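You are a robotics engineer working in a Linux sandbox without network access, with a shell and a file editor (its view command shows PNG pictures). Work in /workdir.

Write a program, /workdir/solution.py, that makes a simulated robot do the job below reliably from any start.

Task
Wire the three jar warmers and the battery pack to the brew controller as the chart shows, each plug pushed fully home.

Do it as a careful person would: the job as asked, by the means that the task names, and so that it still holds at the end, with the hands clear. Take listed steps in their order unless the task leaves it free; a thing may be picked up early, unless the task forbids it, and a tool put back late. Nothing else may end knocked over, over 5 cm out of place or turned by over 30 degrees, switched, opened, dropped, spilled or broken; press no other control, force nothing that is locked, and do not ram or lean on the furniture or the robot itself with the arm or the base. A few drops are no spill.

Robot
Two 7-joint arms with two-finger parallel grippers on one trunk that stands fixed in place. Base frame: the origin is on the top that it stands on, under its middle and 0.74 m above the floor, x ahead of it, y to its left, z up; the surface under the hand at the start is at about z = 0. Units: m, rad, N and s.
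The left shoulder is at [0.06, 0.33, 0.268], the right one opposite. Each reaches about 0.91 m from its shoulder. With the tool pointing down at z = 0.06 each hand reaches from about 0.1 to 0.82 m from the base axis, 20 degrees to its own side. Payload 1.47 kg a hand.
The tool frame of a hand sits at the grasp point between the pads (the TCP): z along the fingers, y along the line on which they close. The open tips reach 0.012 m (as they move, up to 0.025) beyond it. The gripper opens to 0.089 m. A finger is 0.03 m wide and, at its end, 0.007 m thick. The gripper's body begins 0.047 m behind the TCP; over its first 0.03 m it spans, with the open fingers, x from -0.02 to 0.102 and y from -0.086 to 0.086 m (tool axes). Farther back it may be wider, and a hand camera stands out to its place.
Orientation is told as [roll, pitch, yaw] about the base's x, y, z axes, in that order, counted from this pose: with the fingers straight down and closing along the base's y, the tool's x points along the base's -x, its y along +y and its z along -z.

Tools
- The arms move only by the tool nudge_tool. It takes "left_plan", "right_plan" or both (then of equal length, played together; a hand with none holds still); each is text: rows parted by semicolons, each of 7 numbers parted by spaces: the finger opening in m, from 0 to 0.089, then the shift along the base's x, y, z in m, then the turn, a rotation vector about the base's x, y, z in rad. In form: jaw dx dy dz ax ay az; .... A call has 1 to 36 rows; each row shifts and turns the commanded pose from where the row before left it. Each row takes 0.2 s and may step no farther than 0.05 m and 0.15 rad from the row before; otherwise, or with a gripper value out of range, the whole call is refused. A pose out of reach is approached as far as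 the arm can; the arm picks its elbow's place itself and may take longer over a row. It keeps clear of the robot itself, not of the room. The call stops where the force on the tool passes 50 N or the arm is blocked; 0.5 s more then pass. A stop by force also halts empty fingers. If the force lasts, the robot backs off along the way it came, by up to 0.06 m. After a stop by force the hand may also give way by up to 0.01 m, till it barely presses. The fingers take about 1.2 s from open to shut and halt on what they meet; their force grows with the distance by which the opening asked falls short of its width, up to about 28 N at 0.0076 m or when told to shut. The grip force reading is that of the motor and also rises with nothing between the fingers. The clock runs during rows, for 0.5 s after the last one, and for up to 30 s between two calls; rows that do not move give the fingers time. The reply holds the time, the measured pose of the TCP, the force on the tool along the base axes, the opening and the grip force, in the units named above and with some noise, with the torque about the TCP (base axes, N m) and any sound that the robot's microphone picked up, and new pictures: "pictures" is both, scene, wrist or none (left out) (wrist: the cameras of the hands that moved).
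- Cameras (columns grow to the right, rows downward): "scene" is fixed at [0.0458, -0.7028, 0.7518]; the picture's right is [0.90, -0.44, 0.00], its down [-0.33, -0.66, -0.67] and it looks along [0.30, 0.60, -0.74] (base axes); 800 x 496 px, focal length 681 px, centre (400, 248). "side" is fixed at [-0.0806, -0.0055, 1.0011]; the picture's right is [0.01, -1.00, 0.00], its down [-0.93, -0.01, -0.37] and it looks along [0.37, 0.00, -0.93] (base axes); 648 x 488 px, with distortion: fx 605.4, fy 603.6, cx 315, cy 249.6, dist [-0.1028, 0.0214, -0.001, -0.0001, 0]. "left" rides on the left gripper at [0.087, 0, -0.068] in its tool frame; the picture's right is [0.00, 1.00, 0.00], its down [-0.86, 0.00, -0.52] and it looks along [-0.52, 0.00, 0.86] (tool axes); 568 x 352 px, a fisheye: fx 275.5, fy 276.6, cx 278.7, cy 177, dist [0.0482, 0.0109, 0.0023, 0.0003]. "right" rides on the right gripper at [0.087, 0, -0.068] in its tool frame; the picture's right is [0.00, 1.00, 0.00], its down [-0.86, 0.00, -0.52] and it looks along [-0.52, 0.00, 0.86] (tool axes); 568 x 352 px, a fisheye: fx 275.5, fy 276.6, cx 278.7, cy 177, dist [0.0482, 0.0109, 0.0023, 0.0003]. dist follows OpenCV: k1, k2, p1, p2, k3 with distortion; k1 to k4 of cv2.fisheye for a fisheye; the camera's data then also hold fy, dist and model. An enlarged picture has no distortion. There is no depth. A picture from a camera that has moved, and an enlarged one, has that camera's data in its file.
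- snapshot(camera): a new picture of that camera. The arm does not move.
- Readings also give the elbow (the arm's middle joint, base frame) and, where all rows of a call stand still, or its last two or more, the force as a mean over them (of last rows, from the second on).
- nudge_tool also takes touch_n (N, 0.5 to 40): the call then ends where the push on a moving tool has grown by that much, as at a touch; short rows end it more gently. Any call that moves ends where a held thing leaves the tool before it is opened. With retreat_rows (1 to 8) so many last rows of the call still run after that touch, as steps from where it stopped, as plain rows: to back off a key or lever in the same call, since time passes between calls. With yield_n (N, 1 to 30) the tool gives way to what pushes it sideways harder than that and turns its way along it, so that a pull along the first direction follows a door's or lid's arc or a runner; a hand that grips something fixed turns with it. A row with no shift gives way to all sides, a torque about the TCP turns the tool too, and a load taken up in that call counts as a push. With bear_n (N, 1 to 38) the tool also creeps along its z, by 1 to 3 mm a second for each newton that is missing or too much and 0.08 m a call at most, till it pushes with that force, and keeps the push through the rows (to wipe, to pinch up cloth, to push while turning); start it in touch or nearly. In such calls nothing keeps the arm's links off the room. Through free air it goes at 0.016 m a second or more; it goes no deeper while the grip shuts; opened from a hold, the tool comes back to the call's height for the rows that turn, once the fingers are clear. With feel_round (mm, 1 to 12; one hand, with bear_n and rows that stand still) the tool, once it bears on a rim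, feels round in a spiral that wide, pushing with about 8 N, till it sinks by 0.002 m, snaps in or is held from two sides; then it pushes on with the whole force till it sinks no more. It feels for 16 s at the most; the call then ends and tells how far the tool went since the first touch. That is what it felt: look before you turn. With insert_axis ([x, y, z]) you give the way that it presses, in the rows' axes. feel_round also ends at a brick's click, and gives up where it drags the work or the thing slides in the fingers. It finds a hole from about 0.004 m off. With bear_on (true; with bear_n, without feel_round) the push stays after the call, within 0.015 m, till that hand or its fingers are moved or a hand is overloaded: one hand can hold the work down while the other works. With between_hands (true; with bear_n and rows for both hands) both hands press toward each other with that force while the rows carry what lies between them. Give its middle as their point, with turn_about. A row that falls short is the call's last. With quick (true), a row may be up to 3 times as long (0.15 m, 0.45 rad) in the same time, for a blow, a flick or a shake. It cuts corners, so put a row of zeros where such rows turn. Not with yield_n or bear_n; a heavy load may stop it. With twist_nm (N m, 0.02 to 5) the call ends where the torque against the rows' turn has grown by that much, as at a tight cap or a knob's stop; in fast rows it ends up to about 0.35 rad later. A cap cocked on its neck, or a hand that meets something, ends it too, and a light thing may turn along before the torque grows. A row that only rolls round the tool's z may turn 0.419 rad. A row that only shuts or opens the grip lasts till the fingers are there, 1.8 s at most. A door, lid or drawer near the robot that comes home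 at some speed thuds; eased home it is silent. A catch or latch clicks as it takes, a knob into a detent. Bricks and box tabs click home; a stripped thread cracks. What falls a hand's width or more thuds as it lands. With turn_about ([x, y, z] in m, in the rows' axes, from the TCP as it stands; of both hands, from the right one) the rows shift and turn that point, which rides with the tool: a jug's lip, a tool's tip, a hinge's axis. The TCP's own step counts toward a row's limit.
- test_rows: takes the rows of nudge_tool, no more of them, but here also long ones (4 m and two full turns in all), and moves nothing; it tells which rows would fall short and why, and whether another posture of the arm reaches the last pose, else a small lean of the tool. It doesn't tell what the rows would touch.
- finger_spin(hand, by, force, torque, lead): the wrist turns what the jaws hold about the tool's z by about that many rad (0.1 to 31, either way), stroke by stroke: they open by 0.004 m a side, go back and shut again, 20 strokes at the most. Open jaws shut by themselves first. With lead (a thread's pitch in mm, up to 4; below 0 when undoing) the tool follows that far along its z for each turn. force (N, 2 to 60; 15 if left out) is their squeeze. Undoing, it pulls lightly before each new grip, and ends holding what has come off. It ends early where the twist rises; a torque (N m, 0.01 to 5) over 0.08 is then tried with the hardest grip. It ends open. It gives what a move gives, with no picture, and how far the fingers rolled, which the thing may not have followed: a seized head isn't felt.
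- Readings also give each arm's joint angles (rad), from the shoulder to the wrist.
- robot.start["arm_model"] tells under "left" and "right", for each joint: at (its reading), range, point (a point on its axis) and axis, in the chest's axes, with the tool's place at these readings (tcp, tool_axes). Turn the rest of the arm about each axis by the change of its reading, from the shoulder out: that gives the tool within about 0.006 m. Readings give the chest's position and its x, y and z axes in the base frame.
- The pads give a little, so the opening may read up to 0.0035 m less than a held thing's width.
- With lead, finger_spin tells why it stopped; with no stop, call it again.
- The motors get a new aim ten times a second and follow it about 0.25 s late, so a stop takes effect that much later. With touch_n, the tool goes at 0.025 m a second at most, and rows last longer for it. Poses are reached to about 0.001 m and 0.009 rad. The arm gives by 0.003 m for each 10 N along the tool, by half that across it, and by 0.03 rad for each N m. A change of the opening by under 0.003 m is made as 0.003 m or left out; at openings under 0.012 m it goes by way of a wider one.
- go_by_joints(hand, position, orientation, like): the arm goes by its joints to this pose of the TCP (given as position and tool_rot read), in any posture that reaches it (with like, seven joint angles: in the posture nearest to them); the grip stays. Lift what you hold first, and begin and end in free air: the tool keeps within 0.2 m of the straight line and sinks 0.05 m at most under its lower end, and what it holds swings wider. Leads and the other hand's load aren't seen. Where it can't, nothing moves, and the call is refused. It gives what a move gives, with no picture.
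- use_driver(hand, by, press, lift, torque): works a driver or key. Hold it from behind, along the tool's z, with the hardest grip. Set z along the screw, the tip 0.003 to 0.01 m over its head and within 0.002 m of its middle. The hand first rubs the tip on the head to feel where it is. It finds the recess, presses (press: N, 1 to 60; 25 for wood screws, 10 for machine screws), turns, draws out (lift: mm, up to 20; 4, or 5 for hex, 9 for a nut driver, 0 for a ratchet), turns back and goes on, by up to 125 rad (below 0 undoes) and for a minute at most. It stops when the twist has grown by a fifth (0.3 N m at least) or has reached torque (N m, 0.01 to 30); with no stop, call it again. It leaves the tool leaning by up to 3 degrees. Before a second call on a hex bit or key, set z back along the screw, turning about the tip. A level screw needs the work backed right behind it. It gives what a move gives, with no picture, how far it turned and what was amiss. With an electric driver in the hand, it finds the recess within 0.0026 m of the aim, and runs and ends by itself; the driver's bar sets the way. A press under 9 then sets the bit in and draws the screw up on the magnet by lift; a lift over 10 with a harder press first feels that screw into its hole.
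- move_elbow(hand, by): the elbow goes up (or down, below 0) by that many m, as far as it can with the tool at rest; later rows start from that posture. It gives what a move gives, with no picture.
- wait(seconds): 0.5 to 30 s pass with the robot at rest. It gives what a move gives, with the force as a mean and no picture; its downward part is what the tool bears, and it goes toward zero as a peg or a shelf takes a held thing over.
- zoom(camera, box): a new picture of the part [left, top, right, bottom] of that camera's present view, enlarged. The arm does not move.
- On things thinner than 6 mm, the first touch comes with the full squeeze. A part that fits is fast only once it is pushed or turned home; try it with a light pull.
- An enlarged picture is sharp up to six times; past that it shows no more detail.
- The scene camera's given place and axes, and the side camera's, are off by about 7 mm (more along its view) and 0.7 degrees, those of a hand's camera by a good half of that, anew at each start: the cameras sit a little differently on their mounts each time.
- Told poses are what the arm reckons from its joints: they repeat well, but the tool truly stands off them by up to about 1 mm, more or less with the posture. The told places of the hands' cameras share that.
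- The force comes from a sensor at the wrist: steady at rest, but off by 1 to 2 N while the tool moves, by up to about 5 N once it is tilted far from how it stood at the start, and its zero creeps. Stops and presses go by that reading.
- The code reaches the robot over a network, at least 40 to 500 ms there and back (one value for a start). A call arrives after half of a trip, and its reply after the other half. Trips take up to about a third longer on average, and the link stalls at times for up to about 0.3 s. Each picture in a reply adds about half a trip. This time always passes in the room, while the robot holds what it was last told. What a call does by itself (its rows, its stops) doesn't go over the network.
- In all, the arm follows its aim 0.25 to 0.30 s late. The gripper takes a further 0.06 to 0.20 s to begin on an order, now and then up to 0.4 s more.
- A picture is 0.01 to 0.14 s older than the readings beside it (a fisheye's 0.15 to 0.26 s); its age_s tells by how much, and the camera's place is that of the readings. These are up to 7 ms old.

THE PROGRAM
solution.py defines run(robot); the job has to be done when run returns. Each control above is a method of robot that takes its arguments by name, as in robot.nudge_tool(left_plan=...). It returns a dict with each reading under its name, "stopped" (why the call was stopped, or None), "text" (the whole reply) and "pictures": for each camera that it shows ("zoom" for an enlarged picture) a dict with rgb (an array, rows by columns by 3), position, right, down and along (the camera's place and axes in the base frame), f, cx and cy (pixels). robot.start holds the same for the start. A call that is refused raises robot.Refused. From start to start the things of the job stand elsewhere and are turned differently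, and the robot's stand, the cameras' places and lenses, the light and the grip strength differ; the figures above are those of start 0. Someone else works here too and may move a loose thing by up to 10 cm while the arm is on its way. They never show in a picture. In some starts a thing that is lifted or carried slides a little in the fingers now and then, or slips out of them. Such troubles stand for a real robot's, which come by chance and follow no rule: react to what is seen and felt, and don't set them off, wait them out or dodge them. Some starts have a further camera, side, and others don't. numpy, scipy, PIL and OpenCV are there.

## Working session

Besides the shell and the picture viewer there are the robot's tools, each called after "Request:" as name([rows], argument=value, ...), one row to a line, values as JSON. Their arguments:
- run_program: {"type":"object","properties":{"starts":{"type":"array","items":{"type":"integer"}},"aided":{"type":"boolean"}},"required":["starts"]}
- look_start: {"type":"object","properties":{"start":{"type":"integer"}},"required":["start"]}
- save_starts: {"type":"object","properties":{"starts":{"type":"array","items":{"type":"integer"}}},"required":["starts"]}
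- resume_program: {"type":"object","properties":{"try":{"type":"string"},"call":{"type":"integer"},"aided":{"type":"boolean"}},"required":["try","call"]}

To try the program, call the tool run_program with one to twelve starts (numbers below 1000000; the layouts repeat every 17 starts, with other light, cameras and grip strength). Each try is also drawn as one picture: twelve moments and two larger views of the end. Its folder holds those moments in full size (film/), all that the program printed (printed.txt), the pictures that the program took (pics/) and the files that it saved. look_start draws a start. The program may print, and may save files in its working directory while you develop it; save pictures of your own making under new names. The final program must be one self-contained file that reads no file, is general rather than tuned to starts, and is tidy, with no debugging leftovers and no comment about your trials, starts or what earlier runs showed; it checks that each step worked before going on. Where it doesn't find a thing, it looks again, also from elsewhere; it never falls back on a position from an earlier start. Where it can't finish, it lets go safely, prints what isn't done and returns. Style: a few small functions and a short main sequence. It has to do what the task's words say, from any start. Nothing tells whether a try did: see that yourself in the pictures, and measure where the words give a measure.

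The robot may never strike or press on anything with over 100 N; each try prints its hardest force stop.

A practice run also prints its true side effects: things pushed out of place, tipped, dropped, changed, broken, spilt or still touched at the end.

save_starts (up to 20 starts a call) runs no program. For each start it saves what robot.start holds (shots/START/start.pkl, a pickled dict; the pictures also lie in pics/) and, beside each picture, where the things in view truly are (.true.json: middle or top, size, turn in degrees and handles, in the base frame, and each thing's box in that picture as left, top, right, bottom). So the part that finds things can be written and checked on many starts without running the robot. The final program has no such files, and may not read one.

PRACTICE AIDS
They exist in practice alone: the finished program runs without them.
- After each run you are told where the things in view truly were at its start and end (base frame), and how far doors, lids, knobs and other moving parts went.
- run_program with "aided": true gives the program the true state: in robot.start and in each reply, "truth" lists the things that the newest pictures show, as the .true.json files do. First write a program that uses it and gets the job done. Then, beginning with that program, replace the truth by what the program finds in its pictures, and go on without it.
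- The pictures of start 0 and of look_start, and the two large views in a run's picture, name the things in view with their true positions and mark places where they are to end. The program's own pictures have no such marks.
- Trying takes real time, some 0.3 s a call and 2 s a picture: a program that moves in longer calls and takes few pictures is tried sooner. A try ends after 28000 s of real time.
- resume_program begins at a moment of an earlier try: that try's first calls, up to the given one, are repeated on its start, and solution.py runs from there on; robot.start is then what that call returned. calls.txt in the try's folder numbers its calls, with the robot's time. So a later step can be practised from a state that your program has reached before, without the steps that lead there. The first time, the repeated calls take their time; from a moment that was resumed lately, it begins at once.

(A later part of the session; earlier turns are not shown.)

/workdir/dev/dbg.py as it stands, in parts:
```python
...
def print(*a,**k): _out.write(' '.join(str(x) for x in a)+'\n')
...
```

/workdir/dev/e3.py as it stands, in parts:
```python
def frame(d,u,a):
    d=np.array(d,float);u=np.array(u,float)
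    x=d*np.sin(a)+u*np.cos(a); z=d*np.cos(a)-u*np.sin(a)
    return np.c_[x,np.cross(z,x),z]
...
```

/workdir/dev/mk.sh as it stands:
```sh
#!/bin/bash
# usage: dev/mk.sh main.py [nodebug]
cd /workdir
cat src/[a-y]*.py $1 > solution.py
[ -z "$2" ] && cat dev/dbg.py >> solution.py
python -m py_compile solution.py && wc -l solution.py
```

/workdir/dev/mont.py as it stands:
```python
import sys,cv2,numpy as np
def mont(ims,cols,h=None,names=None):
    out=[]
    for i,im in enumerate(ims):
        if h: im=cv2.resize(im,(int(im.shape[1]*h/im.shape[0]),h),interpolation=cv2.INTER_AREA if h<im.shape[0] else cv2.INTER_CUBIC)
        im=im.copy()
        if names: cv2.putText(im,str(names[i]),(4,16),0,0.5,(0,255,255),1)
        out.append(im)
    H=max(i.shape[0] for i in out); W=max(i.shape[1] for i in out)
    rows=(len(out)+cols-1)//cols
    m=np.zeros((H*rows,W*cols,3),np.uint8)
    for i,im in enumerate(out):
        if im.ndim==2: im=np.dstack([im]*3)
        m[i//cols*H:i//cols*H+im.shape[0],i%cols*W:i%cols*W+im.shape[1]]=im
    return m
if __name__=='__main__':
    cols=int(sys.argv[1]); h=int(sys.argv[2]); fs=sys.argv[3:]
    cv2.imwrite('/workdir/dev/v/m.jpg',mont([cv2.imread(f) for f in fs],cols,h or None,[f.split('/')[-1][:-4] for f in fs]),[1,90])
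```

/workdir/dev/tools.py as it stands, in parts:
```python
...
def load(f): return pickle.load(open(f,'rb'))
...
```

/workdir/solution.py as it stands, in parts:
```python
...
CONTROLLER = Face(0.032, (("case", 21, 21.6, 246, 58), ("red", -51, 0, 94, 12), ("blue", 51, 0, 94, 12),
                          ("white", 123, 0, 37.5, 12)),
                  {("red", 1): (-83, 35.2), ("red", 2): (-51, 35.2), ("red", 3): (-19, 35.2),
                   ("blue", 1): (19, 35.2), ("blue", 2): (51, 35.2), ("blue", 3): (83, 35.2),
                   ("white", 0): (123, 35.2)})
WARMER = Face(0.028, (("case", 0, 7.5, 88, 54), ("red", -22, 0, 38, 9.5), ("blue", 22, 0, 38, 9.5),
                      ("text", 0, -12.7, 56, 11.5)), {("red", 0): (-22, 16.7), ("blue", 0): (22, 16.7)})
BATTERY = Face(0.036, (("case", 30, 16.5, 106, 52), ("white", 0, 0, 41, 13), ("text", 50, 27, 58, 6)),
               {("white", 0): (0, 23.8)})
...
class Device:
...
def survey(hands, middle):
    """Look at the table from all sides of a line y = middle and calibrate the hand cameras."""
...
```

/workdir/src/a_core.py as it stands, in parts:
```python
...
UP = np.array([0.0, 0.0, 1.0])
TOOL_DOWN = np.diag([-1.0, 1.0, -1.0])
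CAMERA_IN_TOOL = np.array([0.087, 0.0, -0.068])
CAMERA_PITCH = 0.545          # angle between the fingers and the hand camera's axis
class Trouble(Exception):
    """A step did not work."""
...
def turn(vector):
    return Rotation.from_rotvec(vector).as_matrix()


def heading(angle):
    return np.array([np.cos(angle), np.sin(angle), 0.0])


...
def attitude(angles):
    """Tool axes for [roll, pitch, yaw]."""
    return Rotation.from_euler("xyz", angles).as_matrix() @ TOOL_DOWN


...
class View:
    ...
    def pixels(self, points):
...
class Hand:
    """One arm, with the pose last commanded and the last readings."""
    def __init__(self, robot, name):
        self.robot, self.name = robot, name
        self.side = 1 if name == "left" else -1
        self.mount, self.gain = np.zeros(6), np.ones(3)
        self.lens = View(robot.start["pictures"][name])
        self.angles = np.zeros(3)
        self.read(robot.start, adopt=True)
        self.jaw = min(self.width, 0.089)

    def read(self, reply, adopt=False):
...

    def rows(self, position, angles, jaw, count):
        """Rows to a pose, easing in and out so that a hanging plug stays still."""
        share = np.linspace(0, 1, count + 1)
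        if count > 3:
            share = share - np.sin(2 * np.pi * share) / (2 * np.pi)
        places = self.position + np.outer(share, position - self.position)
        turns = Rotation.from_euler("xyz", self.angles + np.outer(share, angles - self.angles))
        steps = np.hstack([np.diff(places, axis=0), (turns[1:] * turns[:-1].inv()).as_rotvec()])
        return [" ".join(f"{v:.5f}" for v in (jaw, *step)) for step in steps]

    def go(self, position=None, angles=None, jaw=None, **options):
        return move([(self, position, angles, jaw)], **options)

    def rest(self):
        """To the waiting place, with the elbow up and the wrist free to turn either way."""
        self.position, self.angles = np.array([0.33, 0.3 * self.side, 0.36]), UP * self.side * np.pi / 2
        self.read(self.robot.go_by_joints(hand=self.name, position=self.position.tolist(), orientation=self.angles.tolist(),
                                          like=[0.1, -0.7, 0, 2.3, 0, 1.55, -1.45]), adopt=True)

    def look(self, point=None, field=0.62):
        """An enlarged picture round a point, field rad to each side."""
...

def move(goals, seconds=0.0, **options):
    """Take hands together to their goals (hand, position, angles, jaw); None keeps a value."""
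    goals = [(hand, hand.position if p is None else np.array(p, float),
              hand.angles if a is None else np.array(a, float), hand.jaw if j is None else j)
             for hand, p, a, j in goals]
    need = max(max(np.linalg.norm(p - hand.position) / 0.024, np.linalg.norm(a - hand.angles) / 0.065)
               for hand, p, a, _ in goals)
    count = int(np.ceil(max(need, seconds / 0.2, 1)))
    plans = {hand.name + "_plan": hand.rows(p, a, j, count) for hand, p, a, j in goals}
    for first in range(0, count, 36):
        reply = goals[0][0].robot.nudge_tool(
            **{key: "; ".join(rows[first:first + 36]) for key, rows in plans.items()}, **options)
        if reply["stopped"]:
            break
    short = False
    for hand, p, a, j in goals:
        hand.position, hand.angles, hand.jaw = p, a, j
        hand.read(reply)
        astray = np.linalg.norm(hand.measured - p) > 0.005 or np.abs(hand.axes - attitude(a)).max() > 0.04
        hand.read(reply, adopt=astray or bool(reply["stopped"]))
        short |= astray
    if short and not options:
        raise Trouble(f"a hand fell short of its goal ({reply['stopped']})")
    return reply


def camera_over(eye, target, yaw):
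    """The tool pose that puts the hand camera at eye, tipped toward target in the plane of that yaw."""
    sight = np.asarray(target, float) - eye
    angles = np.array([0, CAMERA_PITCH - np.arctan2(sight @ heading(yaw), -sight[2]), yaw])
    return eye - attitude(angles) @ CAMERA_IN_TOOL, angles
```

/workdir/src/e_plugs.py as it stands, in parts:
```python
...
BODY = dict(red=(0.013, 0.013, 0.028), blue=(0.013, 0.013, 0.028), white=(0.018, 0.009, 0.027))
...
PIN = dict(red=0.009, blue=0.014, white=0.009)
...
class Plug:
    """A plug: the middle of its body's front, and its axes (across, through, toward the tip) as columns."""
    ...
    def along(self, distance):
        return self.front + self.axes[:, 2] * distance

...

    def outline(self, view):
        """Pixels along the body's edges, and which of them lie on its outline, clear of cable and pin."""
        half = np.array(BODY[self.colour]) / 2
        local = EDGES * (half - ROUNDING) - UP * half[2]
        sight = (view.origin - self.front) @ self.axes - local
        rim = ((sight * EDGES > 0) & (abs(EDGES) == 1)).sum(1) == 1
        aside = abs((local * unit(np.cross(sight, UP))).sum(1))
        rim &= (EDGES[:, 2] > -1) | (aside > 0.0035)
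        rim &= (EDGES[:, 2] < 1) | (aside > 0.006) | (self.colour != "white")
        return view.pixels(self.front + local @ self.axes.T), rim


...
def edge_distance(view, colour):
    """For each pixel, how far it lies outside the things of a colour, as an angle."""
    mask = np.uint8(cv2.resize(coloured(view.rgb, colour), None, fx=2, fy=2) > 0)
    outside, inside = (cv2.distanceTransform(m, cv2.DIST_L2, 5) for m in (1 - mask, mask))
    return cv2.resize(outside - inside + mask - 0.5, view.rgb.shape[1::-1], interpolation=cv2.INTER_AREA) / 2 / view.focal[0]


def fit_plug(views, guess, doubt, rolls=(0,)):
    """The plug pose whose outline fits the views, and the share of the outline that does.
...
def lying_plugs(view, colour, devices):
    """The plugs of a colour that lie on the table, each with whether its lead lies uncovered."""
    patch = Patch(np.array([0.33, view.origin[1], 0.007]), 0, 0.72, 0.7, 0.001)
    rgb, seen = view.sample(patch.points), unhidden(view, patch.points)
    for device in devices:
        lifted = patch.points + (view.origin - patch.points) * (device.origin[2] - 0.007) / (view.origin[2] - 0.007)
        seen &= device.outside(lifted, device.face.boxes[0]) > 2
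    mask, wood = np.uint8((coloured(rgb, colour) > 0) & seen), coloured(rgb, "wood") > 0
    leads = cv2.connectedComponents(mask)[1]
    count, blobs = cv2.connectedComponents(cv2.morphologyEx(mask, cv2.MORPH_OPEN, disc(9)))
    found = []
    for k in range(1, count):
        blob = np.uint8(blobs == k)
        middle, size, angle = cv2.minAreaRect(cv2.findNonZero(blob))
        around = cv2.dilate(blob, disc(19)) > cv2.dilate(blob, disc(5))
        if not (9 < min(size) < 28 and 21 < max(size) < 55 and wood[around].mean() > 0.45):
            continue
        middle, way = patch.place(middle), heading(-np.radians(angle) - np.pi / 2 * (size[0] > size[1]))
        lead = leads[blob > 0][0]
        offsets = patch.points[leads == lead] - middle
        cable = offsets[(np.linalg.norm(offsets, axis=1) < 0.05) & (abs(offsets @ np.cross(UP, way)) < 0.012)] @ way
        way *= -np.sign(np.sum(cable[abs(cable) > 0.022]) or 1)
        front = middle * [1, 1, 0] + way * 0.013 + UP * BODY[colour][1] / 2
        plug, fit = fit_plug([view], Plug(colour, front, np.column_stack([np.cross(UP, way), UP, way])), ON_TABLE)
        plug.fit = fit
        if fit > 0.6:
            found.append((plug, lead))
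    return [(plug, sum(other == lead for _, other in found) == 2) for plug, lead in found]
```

```bash
cd /workdir; python - <<'EOF'
p='src/a_core.py'; s=open(p).read()
s=s.replace('''        self.angles = np.zeros(3)
        self.read(robot.start, adopt=True)''','''        self.angles, self.held = np.zeros(3), None
        self.read(robot.start, adopt=True)''')
s=s.replace('''    def rest(self):''','''    def pose_for(self, held, plug):
        """The pose at which a plug that sits in the tool as `held` stands as `plug`, the wrist short of its stop."""
        axes = plug.axes @ held.axes.T
        position, angles = plug.front - axes @ held.front, Rotation.from_matrix(axes @ TOOL_DOWN).as_euler("xyz")
        stop = np.arctan2(position[1] - SHOULDER[1] * self.side, position[0] - SHOULDER[0])
        angles[2] = stop + self.side * (self.side * (angles[2] - stop) % (2 * np.pi))
        return position, angles

    def can_reach(self, *poses):
        """Whether the arm can go through these poses from where it is."""
        rows, path = [], [(self.position, self.angles), *poses]
        for start, end in zip(path, path[1:]):
            rows += steps(start, end, self.jaw, 4 + int(abs(end[1] - start[1]).max() * 2), eased=False)
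        text = self.robot.test_rows(**{self.name + "_plan": "; ".join(rows)})["text"]
        return "short" not in text

    def rest(self):''')
a=s.index('    def rows(self'); b=s.index('    def go(self')
s=s[:a]+s[b:]
s=s.replace('''def move(goals''','''def steps(start, end, jaw, count, eased=True):
    """Rows from one pose to another, easing in and out so that a hanging plug stays still."""
    share = np.linspace(0, 1, count + 1)
    if eased and count > 3:
        share = share - np.sin(2 * np.pi * share) / (2 * np.pi)
    places, angles = (a + np.outer(share, b - a) for a, b in zip(start, end))
    turns = Rotation.from_euler("xyz", angles)
    rows = np.hstack([np.diff(places, axis=0), (turns[1:] * turns[:-1].inv()).as_rotvec()])
    return [" ".join(f"{v:.5f}" for v in (jaw, *row)) for row in rows]


def move(goals''')
s=s.replace("hand.rows(p, a, j, count)","steps((hand.position, hand.angles), (p, a), j, count)")
s=s.replace("CAMERA_IN_TOOL = ","SHOULDER = np.array([0.06, 0.33, 0.268])\nCAMERA_IN_TOOL = ",1)
open(p,'w').write(s)
p='src/e_plugs.py'; s=open(p).read()
s=s.replace("        plug.fit = fit\n","")
s=s.replace('''    def outline(self, view):''','''    def carried(self, position, axes):
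        """From a tool's frame into the base frame."""
        return Plug(self.colour, position + axes @ self.front, axes @ self.axes)

    def outline(self, view):''')
open(p,'w').write(s)
EOF
cat > src/g_take.py <<'EOF'


# ---------------------------------------------------------------- taking a lead

TIP = np.array([0.015, 0, 0.025])     # a corner of the nearly shut fingers in the tool frame
LEAN = 0.44                           # between the fingers and a plug that is held for plugging in
HANG = np.array([0.28, 0, 0.24])      # where the free plug is to hang
HULL = np.array([(x, y, z) for x, wide, z in ((-0.02, 0.06, -0.05), (0.02, 0.06, -0.05), (-0.04, 0.07, -0.11),
                                              (0.04, 0.07, -0.11), (0.06, 0.015, -0.047), (0.102, 0.018, -0.047))
                 for y in (-wide, 0, wide)])


def grip(colour, lean, front, quarters=0):
    """A plug in the tool frame, its tip leaning toward the camera and the fingers on its sides or faces."""
    return Plug(colour, front, turn([0, lean, 0]) @ turn(UP * (quarters - 1) * np.pi / 2))


def clearance(pose, posts):
    """How near the hand comes to upright posts (x, y, radius, top)."""
    points, posts = pose[0] + HULL @ attitude(pose[1]).T, np.array(posts)
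    beside = np.linalg.norm(points[:, None, :2] - posts[:, :2], axis=2) - posts[:, 2]
    return np.maximum(beside, points[:, 2:] - posts[:, 3]).min()


def pick_pose(hand, plug, tilt):
    """The pose for gripping a lying plug with the hand tilted back over its cord, and the plug in that grip."""
    held = grip(plug.colour, np.pi / 2 - tilt, np.zeros(3))
    corner = TIP * [-1, 1, 1]
    held.front = corner + held.axes @ [0, plug.front[2] - 0.0015, 0.03 - 0.018 * tilt]
    return hand.pose_for(held, plug), held


def pick(hand, plug, tilt):
    """Grip a lying plug."""
    (position, angles), held = pick_pose(hand, plug, tilt)
    width = BODY[plug.colour][0]
    hand.go(position + UP * 0.07, angles, width + 0.018)
    hand.go(position + UP * 0.016, seconds=1)
    if hand.go(position, seconds=1, touch_n=8)["stopped"]:
        raise Trouble("the fingers met something on the way down")
    hand.go(jaw=0)
    if abs(hand.width - width) > 0.003:
        raise Trouble("the plug was not gripped")
    hand.held = held


def hanging_plug(views, colour, near):
    """The plug that hangs near a point, with the share of its outline that fits."""
    span = np.arange(-0.08, 0.081, 0.002)
    points = near + np.stack(np.meshgrid(span, span, span), -1).reshape(-1, 3)
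    score = np.zeros(len(points))
    for view in views:
        depth = -map_coordinates(edge_distance(view, colour), view.pixels(points).T[::-1], order=1)
        depth *= np.linalg.norm(points - view.origin, axis=1)
        score += np.minimum(depth, 0.006) - np.maximum(depth - 0.011, 0)
    middle = points[score > score.max() - 0.0005].mean(0)
    guess = Plug(colour, middle - UP * 0.014, TOOL_DOWN @ turn(UP * np.pi / 2))
    return fit_plug(views, guess, np.array([0.01, 0.01, 0.01, 0.3, 0.3, 10]),
                    (0, 0.5, 1) if colour != "white" else (0, 0.8, 1.6, 2.4))
EOF
cat > dev/state.py <<'EOF'


# ======== dev state helpers
def restore(robot, folder):
    S=_pk.load(open(f'/workdir/runs/{folder}/survey.pkl','rb'))
    if 'left' not in robot.start.get('pictures',{}) or 'right' not in robot.start['pictures']:
        robot.start=dict(robot.wait(seconds=0.5)); robot.start['pictures']={n:robot.snapshot(camera=n)['pictures'][n] for n in ('left','right')}
    hands=[Hand(robot,'left'),Hand(robot,'right')]
    for h,m,g in zip(hands,S['mounts'],S['gains']): h.mount,h.gain=m,g
    ds=[Device(f,*d) for f,d in zip((CONTROLLER,BATTERY,WARMER,WARMER,WARMER),S['devices'])]
    return hands,ds,S
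def keep(name,obj): _pk.dump(obj,open(name+'.pkl','wb'))
def truth(robot,colour):
    return [(t['centre'],t.get('yaw'),t.get('tilt')) for t in getattr(robot,'truth',[]) if t['name']==colour+' plug' and t['centre'][2]>0.012]
EOF
cat > dev/e7.py <<'EOF'
def run(robot):
    hands,ds,S=restore(robot,'009_start0')
    for colour,k in (('blue',0),('white',1),('red',0)):
        P,C=hands[k],hands[1-k]
        eye=np.array([0.33,ds[0].origin[1]+(0.28 if k==0 else -0.3),0.45])
        P.go(*camera_over(eye,eye*[1,1,0],P.side*np.pi/2),0.089)
        L=lying_plugs(P.look(),colour,ds); print([(p.front,u) for p,u in L])
        plug=min(L,key=lambda pu:abs(pu[0].front[0]-0.33))[0]
        tilt=0.26 if colour=='white' else 0.5
        (pos,ang),held=pick_pose(P,plug,tilt)
        P.go(*camera_over(plug.along(-0.03)*[1,1,0]+UP*0.26,plug.along(-0.03),ang[2]))
        L=lying_plugs(P.look(),colour,ds); print([(p.front,u) for p,u in L])
        plug=min(L,key=lambda pu:np.linalg.norm(pu[0].front-plug.front))[0]
        (pos,ang),held=pick_pose(P,plug,tilt)
        print('reach',P.can_reach((pos+UP*0.07,ang),(pos,ang)))
        pick(P,plug,tilt); P.look(P.measured,0.4)
        P.go(P.position*[1,1,0]+UP*0.54,seconds=5)
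        P.go(HANG+[0.08,0,0.3],[0,0,P.side*np.pi],seconds=5)
        C.go(HANG+[-0.06,0.1*C.side,0.06],[0,-LEAN,0],0.089)
        vs=[]
        for eye,yaw in (([-0.15,0.06*C.side,0.13],-0.35*C.side),([-0.15,-0.06*C.side,0.13],0.35*C.side)):
            C.go(*camera_over(HANG+eye,HANG,yaw)); vs.append(C.look(HANG,0.45)); print(truth(robot,colour))
        vs.append(P.look(HANG,0.25)); vs.append(P.look(HANG,0.25)); print(truth(robot,colour))
        robot.snapshot(camera='scene')
        try:
            plug,fit=hanging_plug(vs[:2],colour,HANG); print('hang',plug,fit)
        except Exception as e: print('ERR',e); plug=None
        keep('hang_'+colour,(vs,plug))
        C.go(HANG+[-0.04,0.2*C.side,0.1],[0,0,C.side*0.8]); C.rest()
        P.go(pos*[1,1,0]+UP*0.54,ang,seconds=4); P.go(pos+UP*0.03,seconds=4); P.go(jaw=0.05); P.go(pos+UP*0.25); P.rest()
EOF
sed -i 's#cat src/\[a-y\]\*.py $1 > solution.py#cat src/[a-y]*.py $1 > solution.py; [ -z "$2" ] \&\& cat dev/state.py >> solution.py#' dev/mk.sh; dev/mk.sh dev/e7.py
```

```text
761 solution.py
```

Request:
resume_program(try="009_start0", call=33, aided=true)

```text
start 0: the program crashed; ended at 115 s after 23 calls; force stops 0; side effects: blue lead4 b is still touched; picture: runs/010_start0/film.png
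truly, at the start (base frame, m): red lead middle [0.148, 0.146, 0.003]; red plug middle [0.13, 0.048, 0.007], turned -178.0 degrees; red plug middle [0.17, 0.049, 0.007], turned -178.0 degrees; red lead middle [0.401, -0.366, 0.003]; red plug middle [0.381, -0.269, 0.007], turned -180.0 degrees; red plug middle [0.421, -0.269, 0.007], turned -180.0 degrees; red lead middle [0.386, 0.287, 0.003]; red plug middle [0.369, 0.189, 0.007], turned -178.0 degrees; red plug middle [0.409, 0.191, 0.007], turned -178.0 degrees; blue lead middle [0.473, -0.366, 0.003]; blue plug middle [0.453, -0.266, 0.007], turned -180.0 degrees; blue plug middle [0.493, -0.266, 0.007], turned -180.0 degrees; blue lead middle [0.287, 0.239, 0.003]; blue plug middle [0.262, 0.141, 0.007], turned 177.0 degrees; blue plug middle [0.302, 0.139, 0.007], turned 177.0 degrees; blue lead middle [0.457, 0.285, 0.003]
truly, at the end (base frame, m): red lead middle [0.148, 0.146, 0.003]; red plug middle [0.13, 0.048, 0.007], turned -178.0 degrees; red plug middle [0.17, 0.049, 0.007], turned -178.0 degrees; red lead middle [0.401, -0.366, 0.003]; red plug middle [0.381, -0.269, 0.007], turned -180.0 degrees; red plug middle [0.421, -0.269, 0.007], turned -180.0 degrees; red lead middle [0.386, 0.287, 0.003]; red plug middle [0.369, 0.189, 0.007], turned -178.0 degrees; red plug middle [0.409, 0.191, 0.007], turned -178.0 degrees; blue lead middle [0.473, -0.366, 0.003]; blue plug middle [0.453, -0.266, 0.007], turned -180.0 degrees; blue plug middle [0.493, -0.266, 0.007], turned -180.0 degrees; blue lead middle [0.288, 0.01, 0.406]; blue plug middle [0.284, -0.005, 0.235], turned 105.0 degrees; blue plug middle [0.354, 0.001, 0.515], turned -90.0 degrees; blue lead middle [0.457, 0.285, 0.003]
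Traceback (most recent call last):
  File "solution.py", line 759, in run
    try: return _run(_Log(robot))
                ~~~~^^^^^^^^^^^^^
  File "solution.py", line 711, in run
    keep('hang_'+colour,(vs,plug))
    ~~~~^^^^^^^^^^^^^^^^^^^^^^^^^^
  File "solution.py", line 725, in keep
    def keep(name,obj): _pk.dump(obj,open(name+'.pkl','wb'))
                        ~~~~~~~~^^^^^^^^^^^^^^^^^^^^^^^^^^^^
_pickle.PicklingError: Can't pickle <class '<run_path>.View'>: import of module '<run_path>' failed
```

```bash
cd /workdir; cut -c1-420 runs/010_start0/log.txt | head -60; ls runs/010_start0/pics; python dev/mont.py 4 420 $(ls runs/010_start0/pics/*zoom.png | tail -n 7) $(ls runs/010_start0/pics/*scene.png | tail -n 1)
```

```text
  [1] t=70.0 wait {'seconds': 0.5} 
  [2] snapshot left
  [3] snapshot right
  [4] t=74.0 nudge_tool L p[0.3297, 0.2893, 0.3469] r[-0.007, 0.548, 1.565] f[-0.2, -0.2, -0.1] w0.0888/0.2 q[0.18, -0.73, -0.34, 2.37, 0.32, 1.51, -1.67]  
  [5] zoom left
[(array([0.4793, 0.1718, 0.0065]), np.False_), (array([0.4394, 0.1714, 0.0065]), np.False_), (array([0.3008, 0.1259, 0.0065]), np.True_), (array([0.2605, 0.1281, 0.0065]), np.True_)]
  [6] t=78.1 nudge_tool L p[0.3049, 0.1949, 0.1564] r[-0.002, 0.548, 1.503] f[-0.4, -0.4, 0.4] w0.0888/0.0 q[0.33, -0.66, -0.2, 2.9, 0.55, 0.91, -1.82]  
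  [7] zoom left
[(array([0.3015, 0.1255, 0.0065]), np.True_), (array([0.2615, 0.1281, 0.0064]), np.True_)]
  [8] test_rows: every row is in reach
reach True
  [9] t=81.2 nudge_tool L p[0.3021, 0.1457, 0.1005] r[0.0, 0.506, 1.518] f[-0.2, -0.4, 0.0] w0.0308/0.1 q[0.55, -0.43, -0.11, 2.93, 0.81, 0.59, -1.86]  
  [10] t=83.2 nudge_tool L p[0.3026, 0.1454, 0.0468] r[-0.002, 0.506, 1.518] f[-0.3, -0.1, 0.2] w0.0308/0.1 q[0.69, -0.18, -0.19, 2.9, 1.18, 0.46, -2.21]  
  [11] t=85.3 nudge_tool L p[0.3028, 0.1456, 0.0313] r[-0.002, 0.506, 1.518] f[0.0, -0.3, 0.2] w0.0308/0.1 q[0.71, -0.1, -0.2, 2.87, 1.31, 0.45, -2.34] {'touch_n': 8} 
  [12] t=87.0 nudge_tool L p[0.3027, 0.1457, 0.0313] r[-0.002, 0.506, 1.518] f[0.1, -0.3, 0.1] w0.0129/27.5 q[0.71, -0.1, -0.2, 2.87, 1.31, 0.45, -2.34]  
  [13] zoom left
  [14] t=93.7 nudge_tool L p[0.3026, 0.1457, 0.5397] r[-0.002, 0.506, 1.518] f[-0.1, 0.0, -0.3] w0.0129/28.0 q[0.43, -0.56, -0.11, 1.75, 0.44, 1.77, -1.16]  
  [15] t=100.0 nudge_tool L p[0.3593, 0.0004, 0.5403] r[-0.002, 0.005, 3.135] f[0.0, 0.2, -0.1] w0.0131/27.9 q[0.39, 0.27, 0.69, 0.79, -0.21, 2.13, 0.94]  
  [16] t=106.2 nudge_tool R p[0.22, -0.1002, 0.2995] r[0.0, -0.437, -0.005] f[1.1, 1.6, 0.0] w0.0888/0.1 q[0.79, -0.94, 0.35, 2.62, -0.09, 1.2, -2.08]  
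  [17] t=108.4 nudge_tool R p[0.228, -0.0244, 0.3354] r[0.002, -0.349, 0.351] f[0.5, 1.2, 0.1] w0.0888/0.1 q[0.86, -0.68, 0.27, 2.4, -0.07, 1.15, -2.38]  
  [18] zoom right
[([0.295, 0.007, 0.234], 104.0, 6), ([0.354, 0.001, 0.515], -90.0, 61)]
  [19] t=112.1 nudge_tool R p[0.2282, 0.0236, 0.3353] r[0.002, -0.347, -0.345] f[0.8, 1.2, 0.4] w0.0888/0.1 q[0.62, -0.37, 0.59, 2.08, -0.14, 1.36, -1.59]  
  [20] zoom right
[([0.284, -0.005, 0.235], 105.0, 3), ([0.354, 0.001, 0.515], -90.0, 61)]
  [21] zoom left
  [22] zoom left
[([0.284, -0.005, 0.235], 105.0, 3), ([0.354, 0.001, 0.515], -90.0, 61)]
  [23] snapshot scene
hang Plug(colour='blue', front=array([ 0.2881, -0.0065,  0.2216]), axes=array([[ 0.9261,  0.3512,  0.1377],
       [ 0.3563, -0.9343, -0.0138],
       [ 0.1238,  0.0619, -0.9904]])) 0.7419354838709677
Traceback (most recent call last):
  File "solution.py", line 759, in run
    try: return _run(_Log(robot))
                ~~~~^^^^^^^^^^^^^
  File "solution.py", line 711, in run
    keep('hang_'+colour,(vs,plug))
    ~~~~^^^^^^^^^^^^^^^^^^^^^^^^^^
  File "solution.py", line 725, in keep
    def keep(name,obj): _pk.dump(obj,open(name+'.pkl','wb'))
                        ~~~~~~~~^^^^^^^^^^^^^^^^^^^^^^^^^^^^
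_pickle.PicklingError: Can't pickle <class '<run_path>.View'>: import of module '<run_path>' failed

045_left.json
045_left.png
046_right.json
046_right.png
048_zoom.json
048_zoom.png
051_zoom.json
051_zoom.png
058_zoom.json
058_zoom.png
066_zoom.json
066_zoom.png
069_zoom.json
069_zoom.png
070_zoom.json
070_zoom.png
071_zoom.json
071_zoom.png
072_scene.json
072_scene.png
```

View /workdir/dev/v/m.jpg

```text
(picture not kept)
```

```bash
cd /workdir; python - <<'EOF'
p='dev/e7.py'; s=open(p).read()
s=s.replace("keep('hang_'+colour,(vs,plug))","keep('hang_'+colour,[v.picture for v in vs])")
s=s.replace("        C.go(HANG+[-0.06","""        for i in range(10):
            r=robot.snapshot(camera=P.name); print(r.get('t'),truth(robot,colour)[:1])
            if i==4: robot.wait(seconds=6)
        C.go(HANG+[-0.06""")
s=s.replace("vs.append(P.look(HANG,0.25)); vs.append(P.look(HANG,0.25))","vs.append(P.look(HANG,0.25))")
s=s.replace("        robot.snapshot(camera='scene')\n","")
open(p,'w').write(s)
EOF
dev/mk.sh dev/e7.py; cat dev/mont.py
```

```text
763 solution.py
import sys,cv2,numpy as np
def mont(ims,cols,h=None,names=None):
    out=[]
    for i,im in enumerate(ims):
        if h: im=cv2.resize(im,(int(im.shape[1]*h/im.shape[0]),h),interpolation=cv2.INTER_AREA if h<im.shape[0] else cv2.INTER_CUBIC)
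        im=im.copy()
        if names: cv2.putText(im,str(names[i]),(4,16),0,0.5,(0,255,255),1)
        out.append(im)
    H=max(i.shape[0] for i in out); W=max(i.shape[1] for i in out)
    rows=(len(out)+cols-1)//cols
    m=np.zeros((H*rows,W*cols,3),np.uint8)
    for i,im in enumerate(out):
        if im.ndim==2: im=np.dstack([im]*3)
        m[i//cols*H:i//cols*H+im.shape[0],i%cols*W:i%cols*W+im.shape[1]]=im
    return m
if __name__=='__main__':
    cols=int(sys.argv[1]); h=int(sys.argv[2]); fs=sys.argv[3:]
    cv2.imwrite('/workdir/dev/v/m.jpg',mont([cv2.imread(f) for f in fs],cols,h or None,[f.split('/')[-1][:-4] for f in fs]),[1,90])
```

Request:
resume_program(try="009_start0", call=33, aided=true)

```text
start 0: the program ran to its end; ended at 308 s after 111 calls; force stops 0; side effects: none; picture: runs/011_start0/film.png
truly, at the start (base frame, m): red lead middle [0.148, 0.146, 0.003]; red plug middle [0.13, 0.048, 0.007], turned -178.0 degrees; red plug middle [0.17, 0.049, 0.007], turned -178.0 degrees; red lead middle [0.401, -0.366, 0.003]; red plug middle [0.381, -0.269, 0.007], turned -180.0 degrees; red plug middle [0.421, -0.269, 0.007], turned -180.0 degrees; red lead middle [0.386, 0.287, 0.003]; red plug middle [0.369, 0.189, 0.007], turned -178.0 degrees; red plug middle [0.409, 0.191, 0.007], turned -178.0 degrees; blue lead middle [0.473, -0.366, 0.003]; blue plug middle [0.453, -0.266, 0.007], turned -180.0 degrees; blue plug middle [0.493, -0.266, 0.007], turned -180.0 degrees; blue lead middle [0.287, 0.239, 0.003]; blue plug middle [0.262, 0.141, 0.007], turned 177.0 degrees; blue plug middle [0.302, 0.139, 0.007], turned 177.0 degrees; blue lead middle [0.457, 0.285, 0.003]
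truly, at the end (base frame, m): red lead middle [0.148, 0.146, 0.003]; red plug middle [0.13, 0.048, 0.007], turned -178.0 degrees; red plug middle [0.17, 0.049, 0.007], turned -178.0 degrees; red lead middle [0.401, -0.366, 0.003]; red plug middle [0.381, -0.269, 0.007], turned -180.0 degrees; red plug middle [0.421, -0.269, 0.007], turned -180.0 degrees; red lead middle [0.364, 0.28, 0.007]; red plug middle [0.369, 0.191, 0.011], turned -154.0 degrees; red plug middle [0.411, 0.188, 0.007], turned -166.0 degrees; blue lead middle [0.473, -0.366, 0.003]; blue plug middle [0.453, -0.266, 0.007], turned -180.0 degrees; blue plug middle [0.493, -0.266, 0.007], turned -180.0 degrees; blue lead middle [0.292, 0.236, 0.006]; blue plug middle [0.218, 0.152, 0.007], turned 152.0 degrees; blue plug middle [0.302, 0.139, 0.01], turned 163.0 degrees; blue lead middle [0.457, 0.285, 0.003]
```

```bash
cd /workdir; grep -v -E "^  \[[0-9]+\] (snap|zoom|t=)" runs/011_start0/log.txt | cut -c1-200; grep -E "jaw|w0.01" runs/011_start0/log.txt | cut -c1-140 | head -12;  python dev/mont.py 5 330 $(ls runs/011_start0/pics/*zoom.png | sed -n '4,6p;8,12p;15,18p')
```

```text
[(array([0.4793, 0.1718, 0.0065]), np.False_), (array([0.4394, 0.1714, 0.0065]), np.False_), (array([0.3008, 0.1259, 0.0065]), np.True_), (array([0.2605, 0.1281, 0.0065]), np.True_)]
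[(array([0.3015, 0.1256, 0.0065]), np.True_), (array([0.2613, 0.1281, 0.0065]), np.True_)]
  [8] test_rows: every row is in reach
reach True
None [([0.282, -0.014, 0.237], 106.0, 4)]
None [([0.287, 0.007, 0.236], 104.0, 4)]
None [([0.263, -0.03, 0.241], 108.0, 7)]
None [([0.3, 0.016, 0.236], 104.0, 7)]
None [([0.267, -0.025, 0.24], 107.0, 6)]
None [([0.284, -0.013, 0.236], 107.0, 4)]
None [([0.282, -0.005, 0.236], 104.0, 3)]
None [([0.284, -0.007, 0.236], 105.0, 4)]
None [([0.284, -0.006, 0.236], 105.0, 3)]
None [([0.284, -0.006, 0.236], 105.0, 3)]
[([0.284, -0.006, 0.236], 105.0, 3), ([0.354, 0.0, 0.516], -90.0, 62)]
[([0.284, -0.006, 0.236], 105.0, 3), ([0.354, 0.0, 0.516], -90.0, 62)]
[([0.284, -0.006, 0.236], 105.0, 3), ([0.354, 0.0, 0.516], -90.0, 62)]
hang Plug(colour='blue', front=array([ 0.285 , -0.0059,  0.2241]), axes=array([[-0.3513,  0.927 ,  0.1313],
       [ 0.9347,  0.3554, -0.0086],
       [-0.0546,  0.1197, -0.9913]])) 0.8387096774193549
[(array([ 0.3475, -0.2979,  0.0045]), np.True_), (array([ 0.308 , -0.2928,  0.0045]), np.True_)]
[(array([ 0.3473, -0.2978,  0.0045]), np.True_), (array([ 0.3075, -0.2922,  0.0044]), np.True_)]
  [44] test_rows: every row is in reach
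reach True
None []
None []
None []
None []
None []
None []
None []
None []
None []
None []
[]
[]
[]
hang Plug(colour='white', front=array([ 0.3353, -0.0292,  0.2141]), axes=array([[ 0.7283, -0.6708,  0.1403],
       [-0.6755, -0.7371, -0.0177],
       [ 0.1152, -0.0819, -0.99  ]])) 0.6304347826086957
[(array([0.4102, 0.1749, 0.0065]), np.True_), (array([0.3702, 0.1736, 0.0065]), np.True_), (array([0.1698, 0.0344, 0.0065]), np.True_), (array([0.1301, 0.0334, 0.0065]), np.True_)]
[(array([0.41  , 0.1754, 0.0065]), np.True_), (array([0.3699, 0.1736, 0.0065]), np.True_)]
  [80] test_rows: every row is in reach
reach True
None [([0.354, 0.001, 0.516], -90.0, 61)]
None [([0.354, 0.001, 0.516], -90.0, 61)]
None [([0.354, 0.001, 0.516], -90.0, 61)]
None [([0.354, 0.001, 0.516], -90.0, 61)]
None [([0.354, 0.001, 0.516], -90.0, 61)]
None [([0.354, 0.001, 0.516], -90.0, 61)]
None [([0.354, 0.001, 0.516], -90.0, 61)]
None [([0.354, 0.001, 0.516], -90.0, 61)]
None [([0.354, 0.001, 0.516], -90.0, 61)]
None [([0.354, 0.001, 0.516], -90.0, 61)]
[([0.354, 0.001, 0.516], -90.0, 61), ([0.286, 0.007, 0.233], 75.0, 3)]
[([0.354, 0.001, 0.516], -90.0, 61), ([0.286, 0.007, 0.233], 75.0, 3)]
[([0.354, 0.001, 0.516], -90.0, 61), ([0.286, 0.007, 0.233], 75.0, 3)]
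hang Plug(colour='red', front=array([0.2869, 0.0075, 0.2188]), axes=array([[ 0.3243,  0.9379,  0.1228],
       [ 0.9449, -0.3274,  0.0052],
       [ 0.0451,  0.1143, -0.9924]])) 0.8870967741935484
  [12] t=87.2 nudge_tool L p[0.3031, 0.1454, 0.0309] r[-0.002, 0.501, 1.515] f[0.0, -0.3, 0.3] w0.0129/27.5 q[0.72, -0.09, -0.2, 2.87, 1.3, 
  [14] t=93.9 nudge_tool L p[0.3022, 0.1454, 0.5398] r[-0.002, 0.501, 1.515] f[-0.4, -0.1, -0.1] w0.0129/28.0 q[0.44, -0.55, -0.11, 1.75, 0.
  [15] t=100.2 nudge_tool L p[0.3593, -0.0001, 0.5406] r[-0.002, 0.001, 3.14] f[-0.4, -0.3, -0.2] w0.0131/27.9 q[0.4, 0.28, 0.68, 0.77, -0.2
  [35] t=138.6 nudge_tool L p[0.3029, 0.1453, 0.5411] r[0.002, 0.503, 1.519] f[-0.1, -0.3, 0.0] w0.0131/28.1 q[0.39, -0.55, -0.09, 1.74, 0.4
  [36] t=143.6 nudge_tool L p[0.3022, 0.1458, 0.061] r[-0.006, 0.506, 1.515] f[-0.2, -0.5, 0.1] w0.0131/28.1 q[0.65, -0.25, -0.16, 2.92, 1.0
  [48] t=165.3 nudge_tool R p[0.3442, -0.3147, 0.029] r[-0.004, 0.257, -1.715] f[-0.6, 0.3, -0.2] w0.0173/28.0 q[0.39, -0.15, -0.44, 2.9, 0.
  [50] t=172.0 nudge_tool R p[0.3442, -0.3145, 0.5395] r[-0.004, 0.257, -1.715] f[-0.6, 0.2, -0.8] w0.0168/27.5 q[0.21, -0.43, -0.23, 1.54, 
  [51] t=178.0 nudge_tool R p[0.359, -0.0003, 0.5393] r[-0.003, -0.005, -3.14] f[-0.4, -0.2, -0.3] w0.0173/28.6 q[0.38, 0.27, 0.68, 0.79, -0
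  [71] t=217.4 nudge_tool R p[0.3444, -0.3145, 0.539] r[-0.001, 0.249, -1.715] f[-0.6, 0.3, -0.7] w0.0173/28.0 q[0.14, -0.43, -0.19, 1.54, 0
  [72] t=222.5 nudge_tool R p[0.3434, -0.3149, 0.0588] r[0.0, 0.255, -1.71] f[-0.5, 0.1, -0.3] w0.0173/27.6 q[0.23, -0.29, -0.33, 2.91, 0.34
  [84] t=245.2 nudge_tool L p[0.3692, 0.1945, 0.03] r[0.0, 0.508, 1.607] f[0.2, -0.7, 0.1] w0.0131/27.6 q[0.56, 0.03, -0.31, 2.73, 1.17, 0.5
  [86] t=251.8 nudge_tool L p[0.3695, 0.1944, 0.5395] r[0.005, 0.504, 1.611] f[-0.1, -0.2, -0.3] w0.0131/28.2 q[0.4, -0.41, -0.24, 1.63, 0.4
```

View /workdir/dev/v/m.jpg

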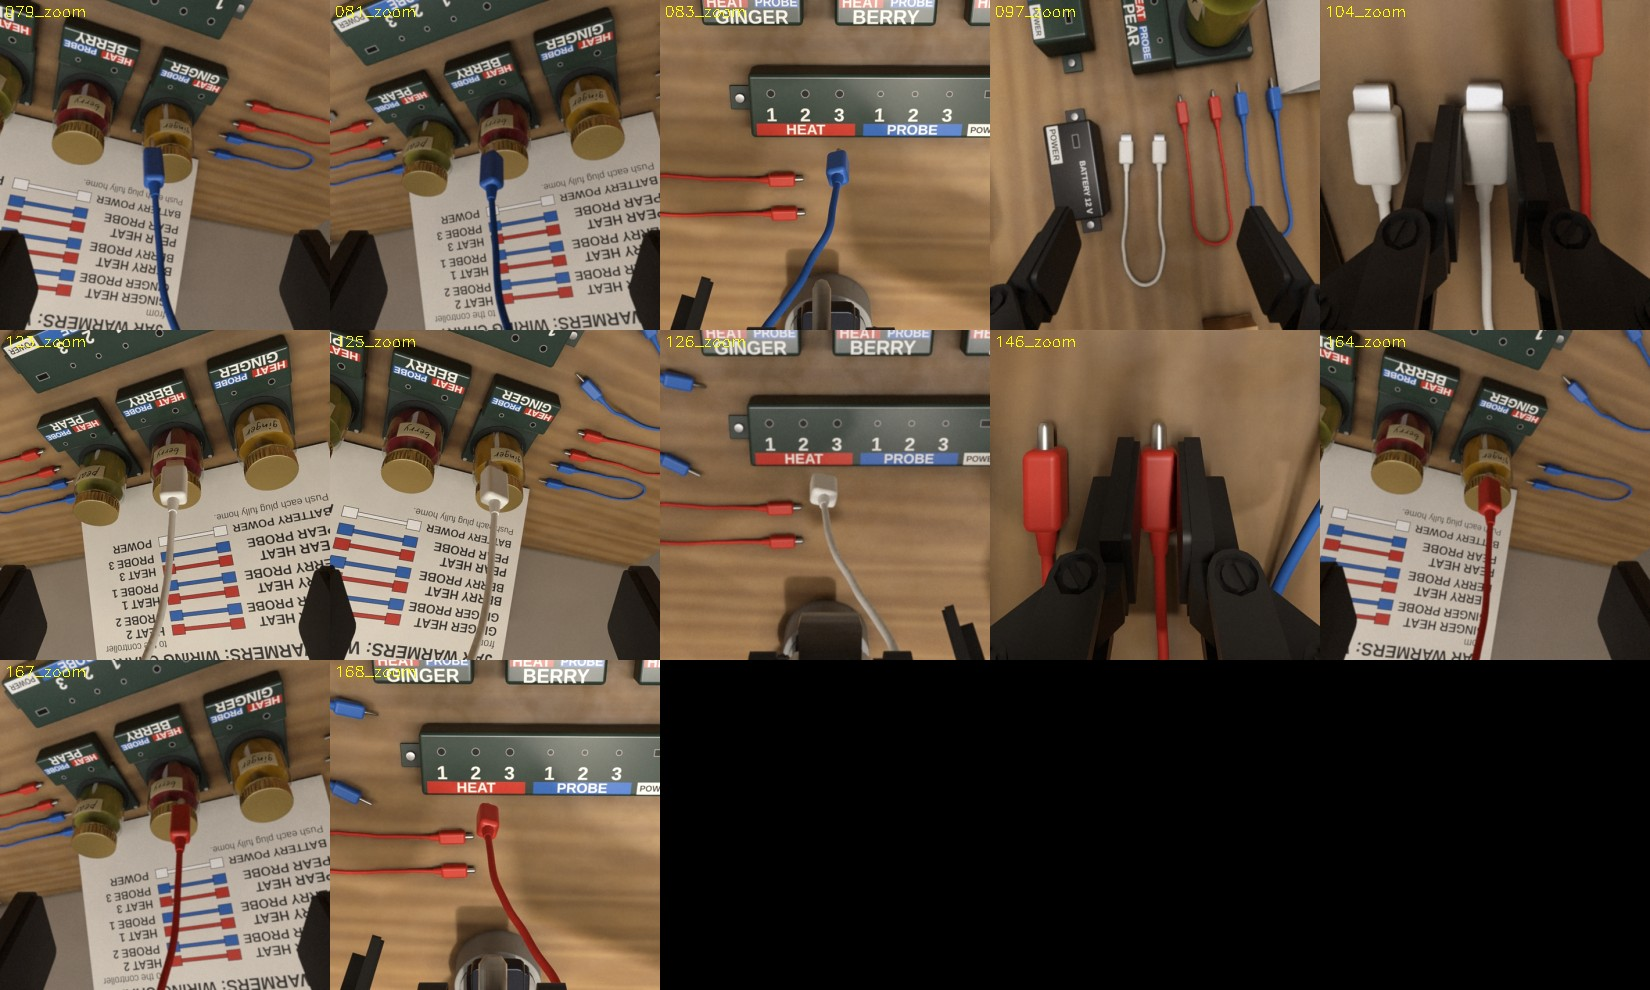

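```bash
cd /workdir
cat >> src/g_take.py <<'EOF'


def catch(catcher, holder, colour):
    """Grip the plug that hangs below the holder, so that it points out past the fingertips."""
    near, views = HANG + UP * 0.014, []
    for side in (catcher.side, -catcher.side):
        yaw = -0.45 * side
        catcher.go(*camera_over(near - heading(yaw) * 0.19 + UP * 0.08, near - UP * 0.03, yaw), 0.089)
        if not views:
            catcher.robot.wait(seconds=9)
        views.append(catcher.look(near, 0.42))
    plug, fit = hanging_plug(views, colour, near)
    front = TIP * [1 / 3, 1, 1] + turn([0, LEAN, 0]) @ UP * 0.0085
    held = min((grip(colour, LEAN, front, q) for q in range(4)), key=lambda g: abs(catcher.pose_for(g, plug)[1][2]))
    position, angles = catcher.pose_for(held, plug)
    print('catch', fit, plug.front, plug.axes[:, 2], position, angles, truth(catcher.robot, colour))
    catcher.go(position - heading(angles[2]) * 0.04, angles, 0.045)
    catcher.go(position, seconds=1.2)
    catcher.look(plug.front, 0.3)
    catcher.go(jaw=0)
    catcher.look(plug.front, 0.3)
    catcher.held = held
    print('caught', catcher.width, truth(catcher.robot, colour))
    return plug


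def side_by_side(hands):
    move([(hand, HANG + [0.02, 0.105 * hand.side, 0.12], [0, -0.2, 0], None) for hand in hands], seconds=3)


def swap(picker, catcher):
    side_by_side((picker, catcher))
    picker.robot.snapshot(camera='scene')
    move([(catcher, HANG + [0, -0.05 * catcher.side, 0.3], [0, 0.9, catcher.side * np.pi / 2], None),
          (picker, HANG + [-0.01, 0, 0.06], [0, -0.55, 0], None)], seconds=4)
    picker.robot.snapshot(camera='scene')
    picker.go(jaw=0.05)
    picker.go(picker.position + [-0.06, 0, 0.01], seconds=1.5)
    picker.held = None


def upright(hand, socket, yaw):
    """The pose at which the held plug stands home in a socket."""
    angles = np.array([0, -np.arctan2(*hand.held.axes[::2, 2]), yaw])
    return socket - attitude(angles) @ hand.held.front, angles


def plug_in(hand, socket, yaw):
    position, angles = upright(hand, socket, yaw)
    hand.go(position + UP * (PIN[hand.held.colour] + 0.003), angles)
    hand.look(socket, 0.3)
    print('hover', socket, truth(hand.robot, hand.held.colour))
    hand.go(seconds=1, bear_n=25, feel_round=5, insert_axis=[0, 0, -1])
    print('in', hand.measured - position)
    hand.look(socket, 0.3)
    print(truth(hand.robot, hand.held.colour))
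    hand.go(jaw=hand.width + 0.005)
    hand.go(hand.position - heading(yaw) * 0.015 + UP * 0.05, seconds=1.2)
    hand.go(hand.position + UP * 0.15)
    hand.held = None
EOF
cat > dev/e8.py <<'EOF'
def fetch(hands,ds,colour,k):
    P,C=hands[k],hands[1-k]
    eye=np.array([0.33,ds[0].origin[1]+(0.28 if k==0 else -0.3),0.45])
    P.go(*camera_over(eye,eye*[1,1,0],P.side*np.pi/2),0.089)
    L=lying_plugs(P.look(),colour,ds)
    plug=min(L,key=lambda pu:abs(pu[0].front[0]-0.33))[0]
    tilt=0.26 if colour=='white' else 0.5
    (pos,ang),held=pick_pose(P,plug,tilt)
    P.go(*camera_over(plug.along(-0.03)*[1,1,0]+UP*0.26,plug.along(-0.03),ang[2]))
    L=lying_plugs(P.look(),colour,ds)
    plug=min(L,key=lambda pu:np.linalg.norm(pu[0].front-plug.front))[0]
    pick(P,plug,tilt)
    P.go(P.position*[1,1,0]+UP*0.54,seconds=5)
    P.go(HANG+[0.08,0,0.3],[0,0,P.side*np.pi],seconds=5)
    C.go(HANG+[-0.06,0.1*C.side,0.06],[0,-LEAN,0],0.089)
    catch(C,P,colour); swap(P,C); catch(P,C,colour); side_by_side(hands)
def run(robot):
    hands,ds,S=restore(robot,'009_start0')
    warmers=sorted(ds[2:],key=lambda w:-w.origin[1])
    for colour,k,w,n in (('red',0,1,1),('blue',0,1,1)):
        fetch(hands,ds,colour,k)
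        sw,sc=warmers[w].sockets[colour,0],ds[0].sockets[colour,n]
        K,W=hands if colour=='red' else hands[::-1]
        pos,ang=upright(W,sw,0)
        move([(W,pos+UP*0.15,ang,None),(K,pos+[0,0.21*K.side,0.17],ang,None)],seconds=2)
        move([(W,pos+UP*0.04,ang,None),(K,pos+[0,0.21*K.side,0.1],ang,None)],seconds=2)
        robot.snapshot(camera='scene')
        plug_in(W,sw,0); W.go(np.array([0.33,0.3*W.side,0.36]),UP*W.side*np.pi/2)
        pos,ang=upright(K,sc,0)
        K.go(pos+UP*0.1,ang,seconds=2)
        robot.snapshot(camera='scene')
        plug_in(K,sc,0)
        for h in hands: h.rest()
        robot.snapshot(camera='scene')
EOF
dev/mk.sh dev/e8.py
```

```text
825 solution.py
```

Request:
resume_program(try="009_start0", call=33, aided=true)

```text
start 0: the program crashed; ended at 138 s after 26 calls; force stops 0; side effects: red lead2 a is still touched; red lead2 b is still touched; red lead2 is still touched; picture: runs/012_start0/film.png
truly, at the start (base frame, m): red lead middle [0.148, 0.146, 0.003]; red plug middle [0.13, 0.048, 0.007], turned -178.0 degrees; red plug middle [0.17, 0.049, 0.007], turned -178.0 degrees; red lead middle [0.401, -0.366, 0.003]; red plug middle [0.381, -0.269, 0.007], turned -180.0 degrees; red plug middle [0.421, -0.269, 0.007], turned -180.0 degrees; red lead middle [0.386, 0.287, 0.003]; red plug middle [0.369, 0.189, 0.007], turned -178.0 degrees; red plug middle [0.409, 0.191, 0.007], turned -178.0 degrees; blue lead middle [0.473, -0.366, 0.003]; blue plug middle [0.453, -0.266, 0.007], turned -180.0 degrees; blue plug middle [0.493, -0.266, 0.007], turned -180.0 degrees; blue lead middle [0.287, 0.239, 0.003]; blue plug middle [0.262, 0.141, 0.007], turned 177.0 degrees; blue plug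 middle [0.302, 0.139, 0.007], turned 177.0 degrees; blue lead middle [0.457, 0.285, 0.003]
truly, at the end (base frame, m): red lead middle [0.148, 0.146, 0.003]; red plug middle [0.13, 0.048, 0.007], turned -178.0 degrees; red plug middle [0.17, 0.049, 0.007], turned -178.0 degrees; red lead middle [0.401, -0.366, 0.003]; red plug middle [0.381, -0.269, 0.007], turned -180.0 degrees; red plug middle [0.421, -0.269, 0.007], turned -180.0 degrees; red lead middle [0.298, -0.014, 0.412]; red plug middle [0.326, 0.069, 0.408], turned 159.0 degrees; red plug middle [0.295, -0.058, 0.297], turned 81.0 degrees; blue lead middle [0.473, -0.366, 0.003]; blue plug middle [0.453, -0.266, 0.007], turned -180.0 degrees; blue plug middle [0.493, -0.266, 0.007], turned -180.0 degrees; blue lead middle [0.287, 0.239, 0.003]; blue plug middle [0.262, 0.141, 0.007], turned 177.0 degrees; blue plug middle [0.302, 0.139, 0.007], turned 177.0 degrees; blue lead middle [0.457, 0.285, 0.003]
Traceback (most recent call last):
  File "solution.py", line 823, in run
    try: return _run(_Log(robot))
                ~~~~^^^^^^^^^^^^^
  File "solution.py", line 764, in run
    fetch(hands,ds,colour,k)
    ~~~~~^^^^^^^^^^^^^^^^^^^
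  File "solution.py", line 759, in fetch
    catch(C,P,colour); swap(P,C); catch(P,C,colour); side_by_side(hands)
                       ~~~~^^^^^
  File "solution.py", line 715, in swap
    side_by_side((picker, catcher))
    ~~~~~~~~~~~~^^^^^^^^^^^^^^^^^^^
  File "solution.py", line 711, in side_by_side
    move([(hand, HANG + [0.02, 0.105 * hand.side, 0.12], [0, -0.2, 0], None) for hand in hands], seconds=3)
    ~~~~^^^^^^^^^^^^^^^^^^^^^^^^^^^^^^^^^^^^^^^^^^^^^^^^^^^^^^^^^^^^^^^^^^^^^^^^^^^^^^^^^^^^^^^^^^^^^^^^^^^
  File "solution.py", line 184, in move
    raise Trouble(f"a hand fell short of its goal ({reply['stopped']})")
<run_path>.Trouble: a hand fell short of its goal (stopped in row 1 (left hand): the arm was blocked (arm near the other arm); the commanded pose is now the measured one)
```

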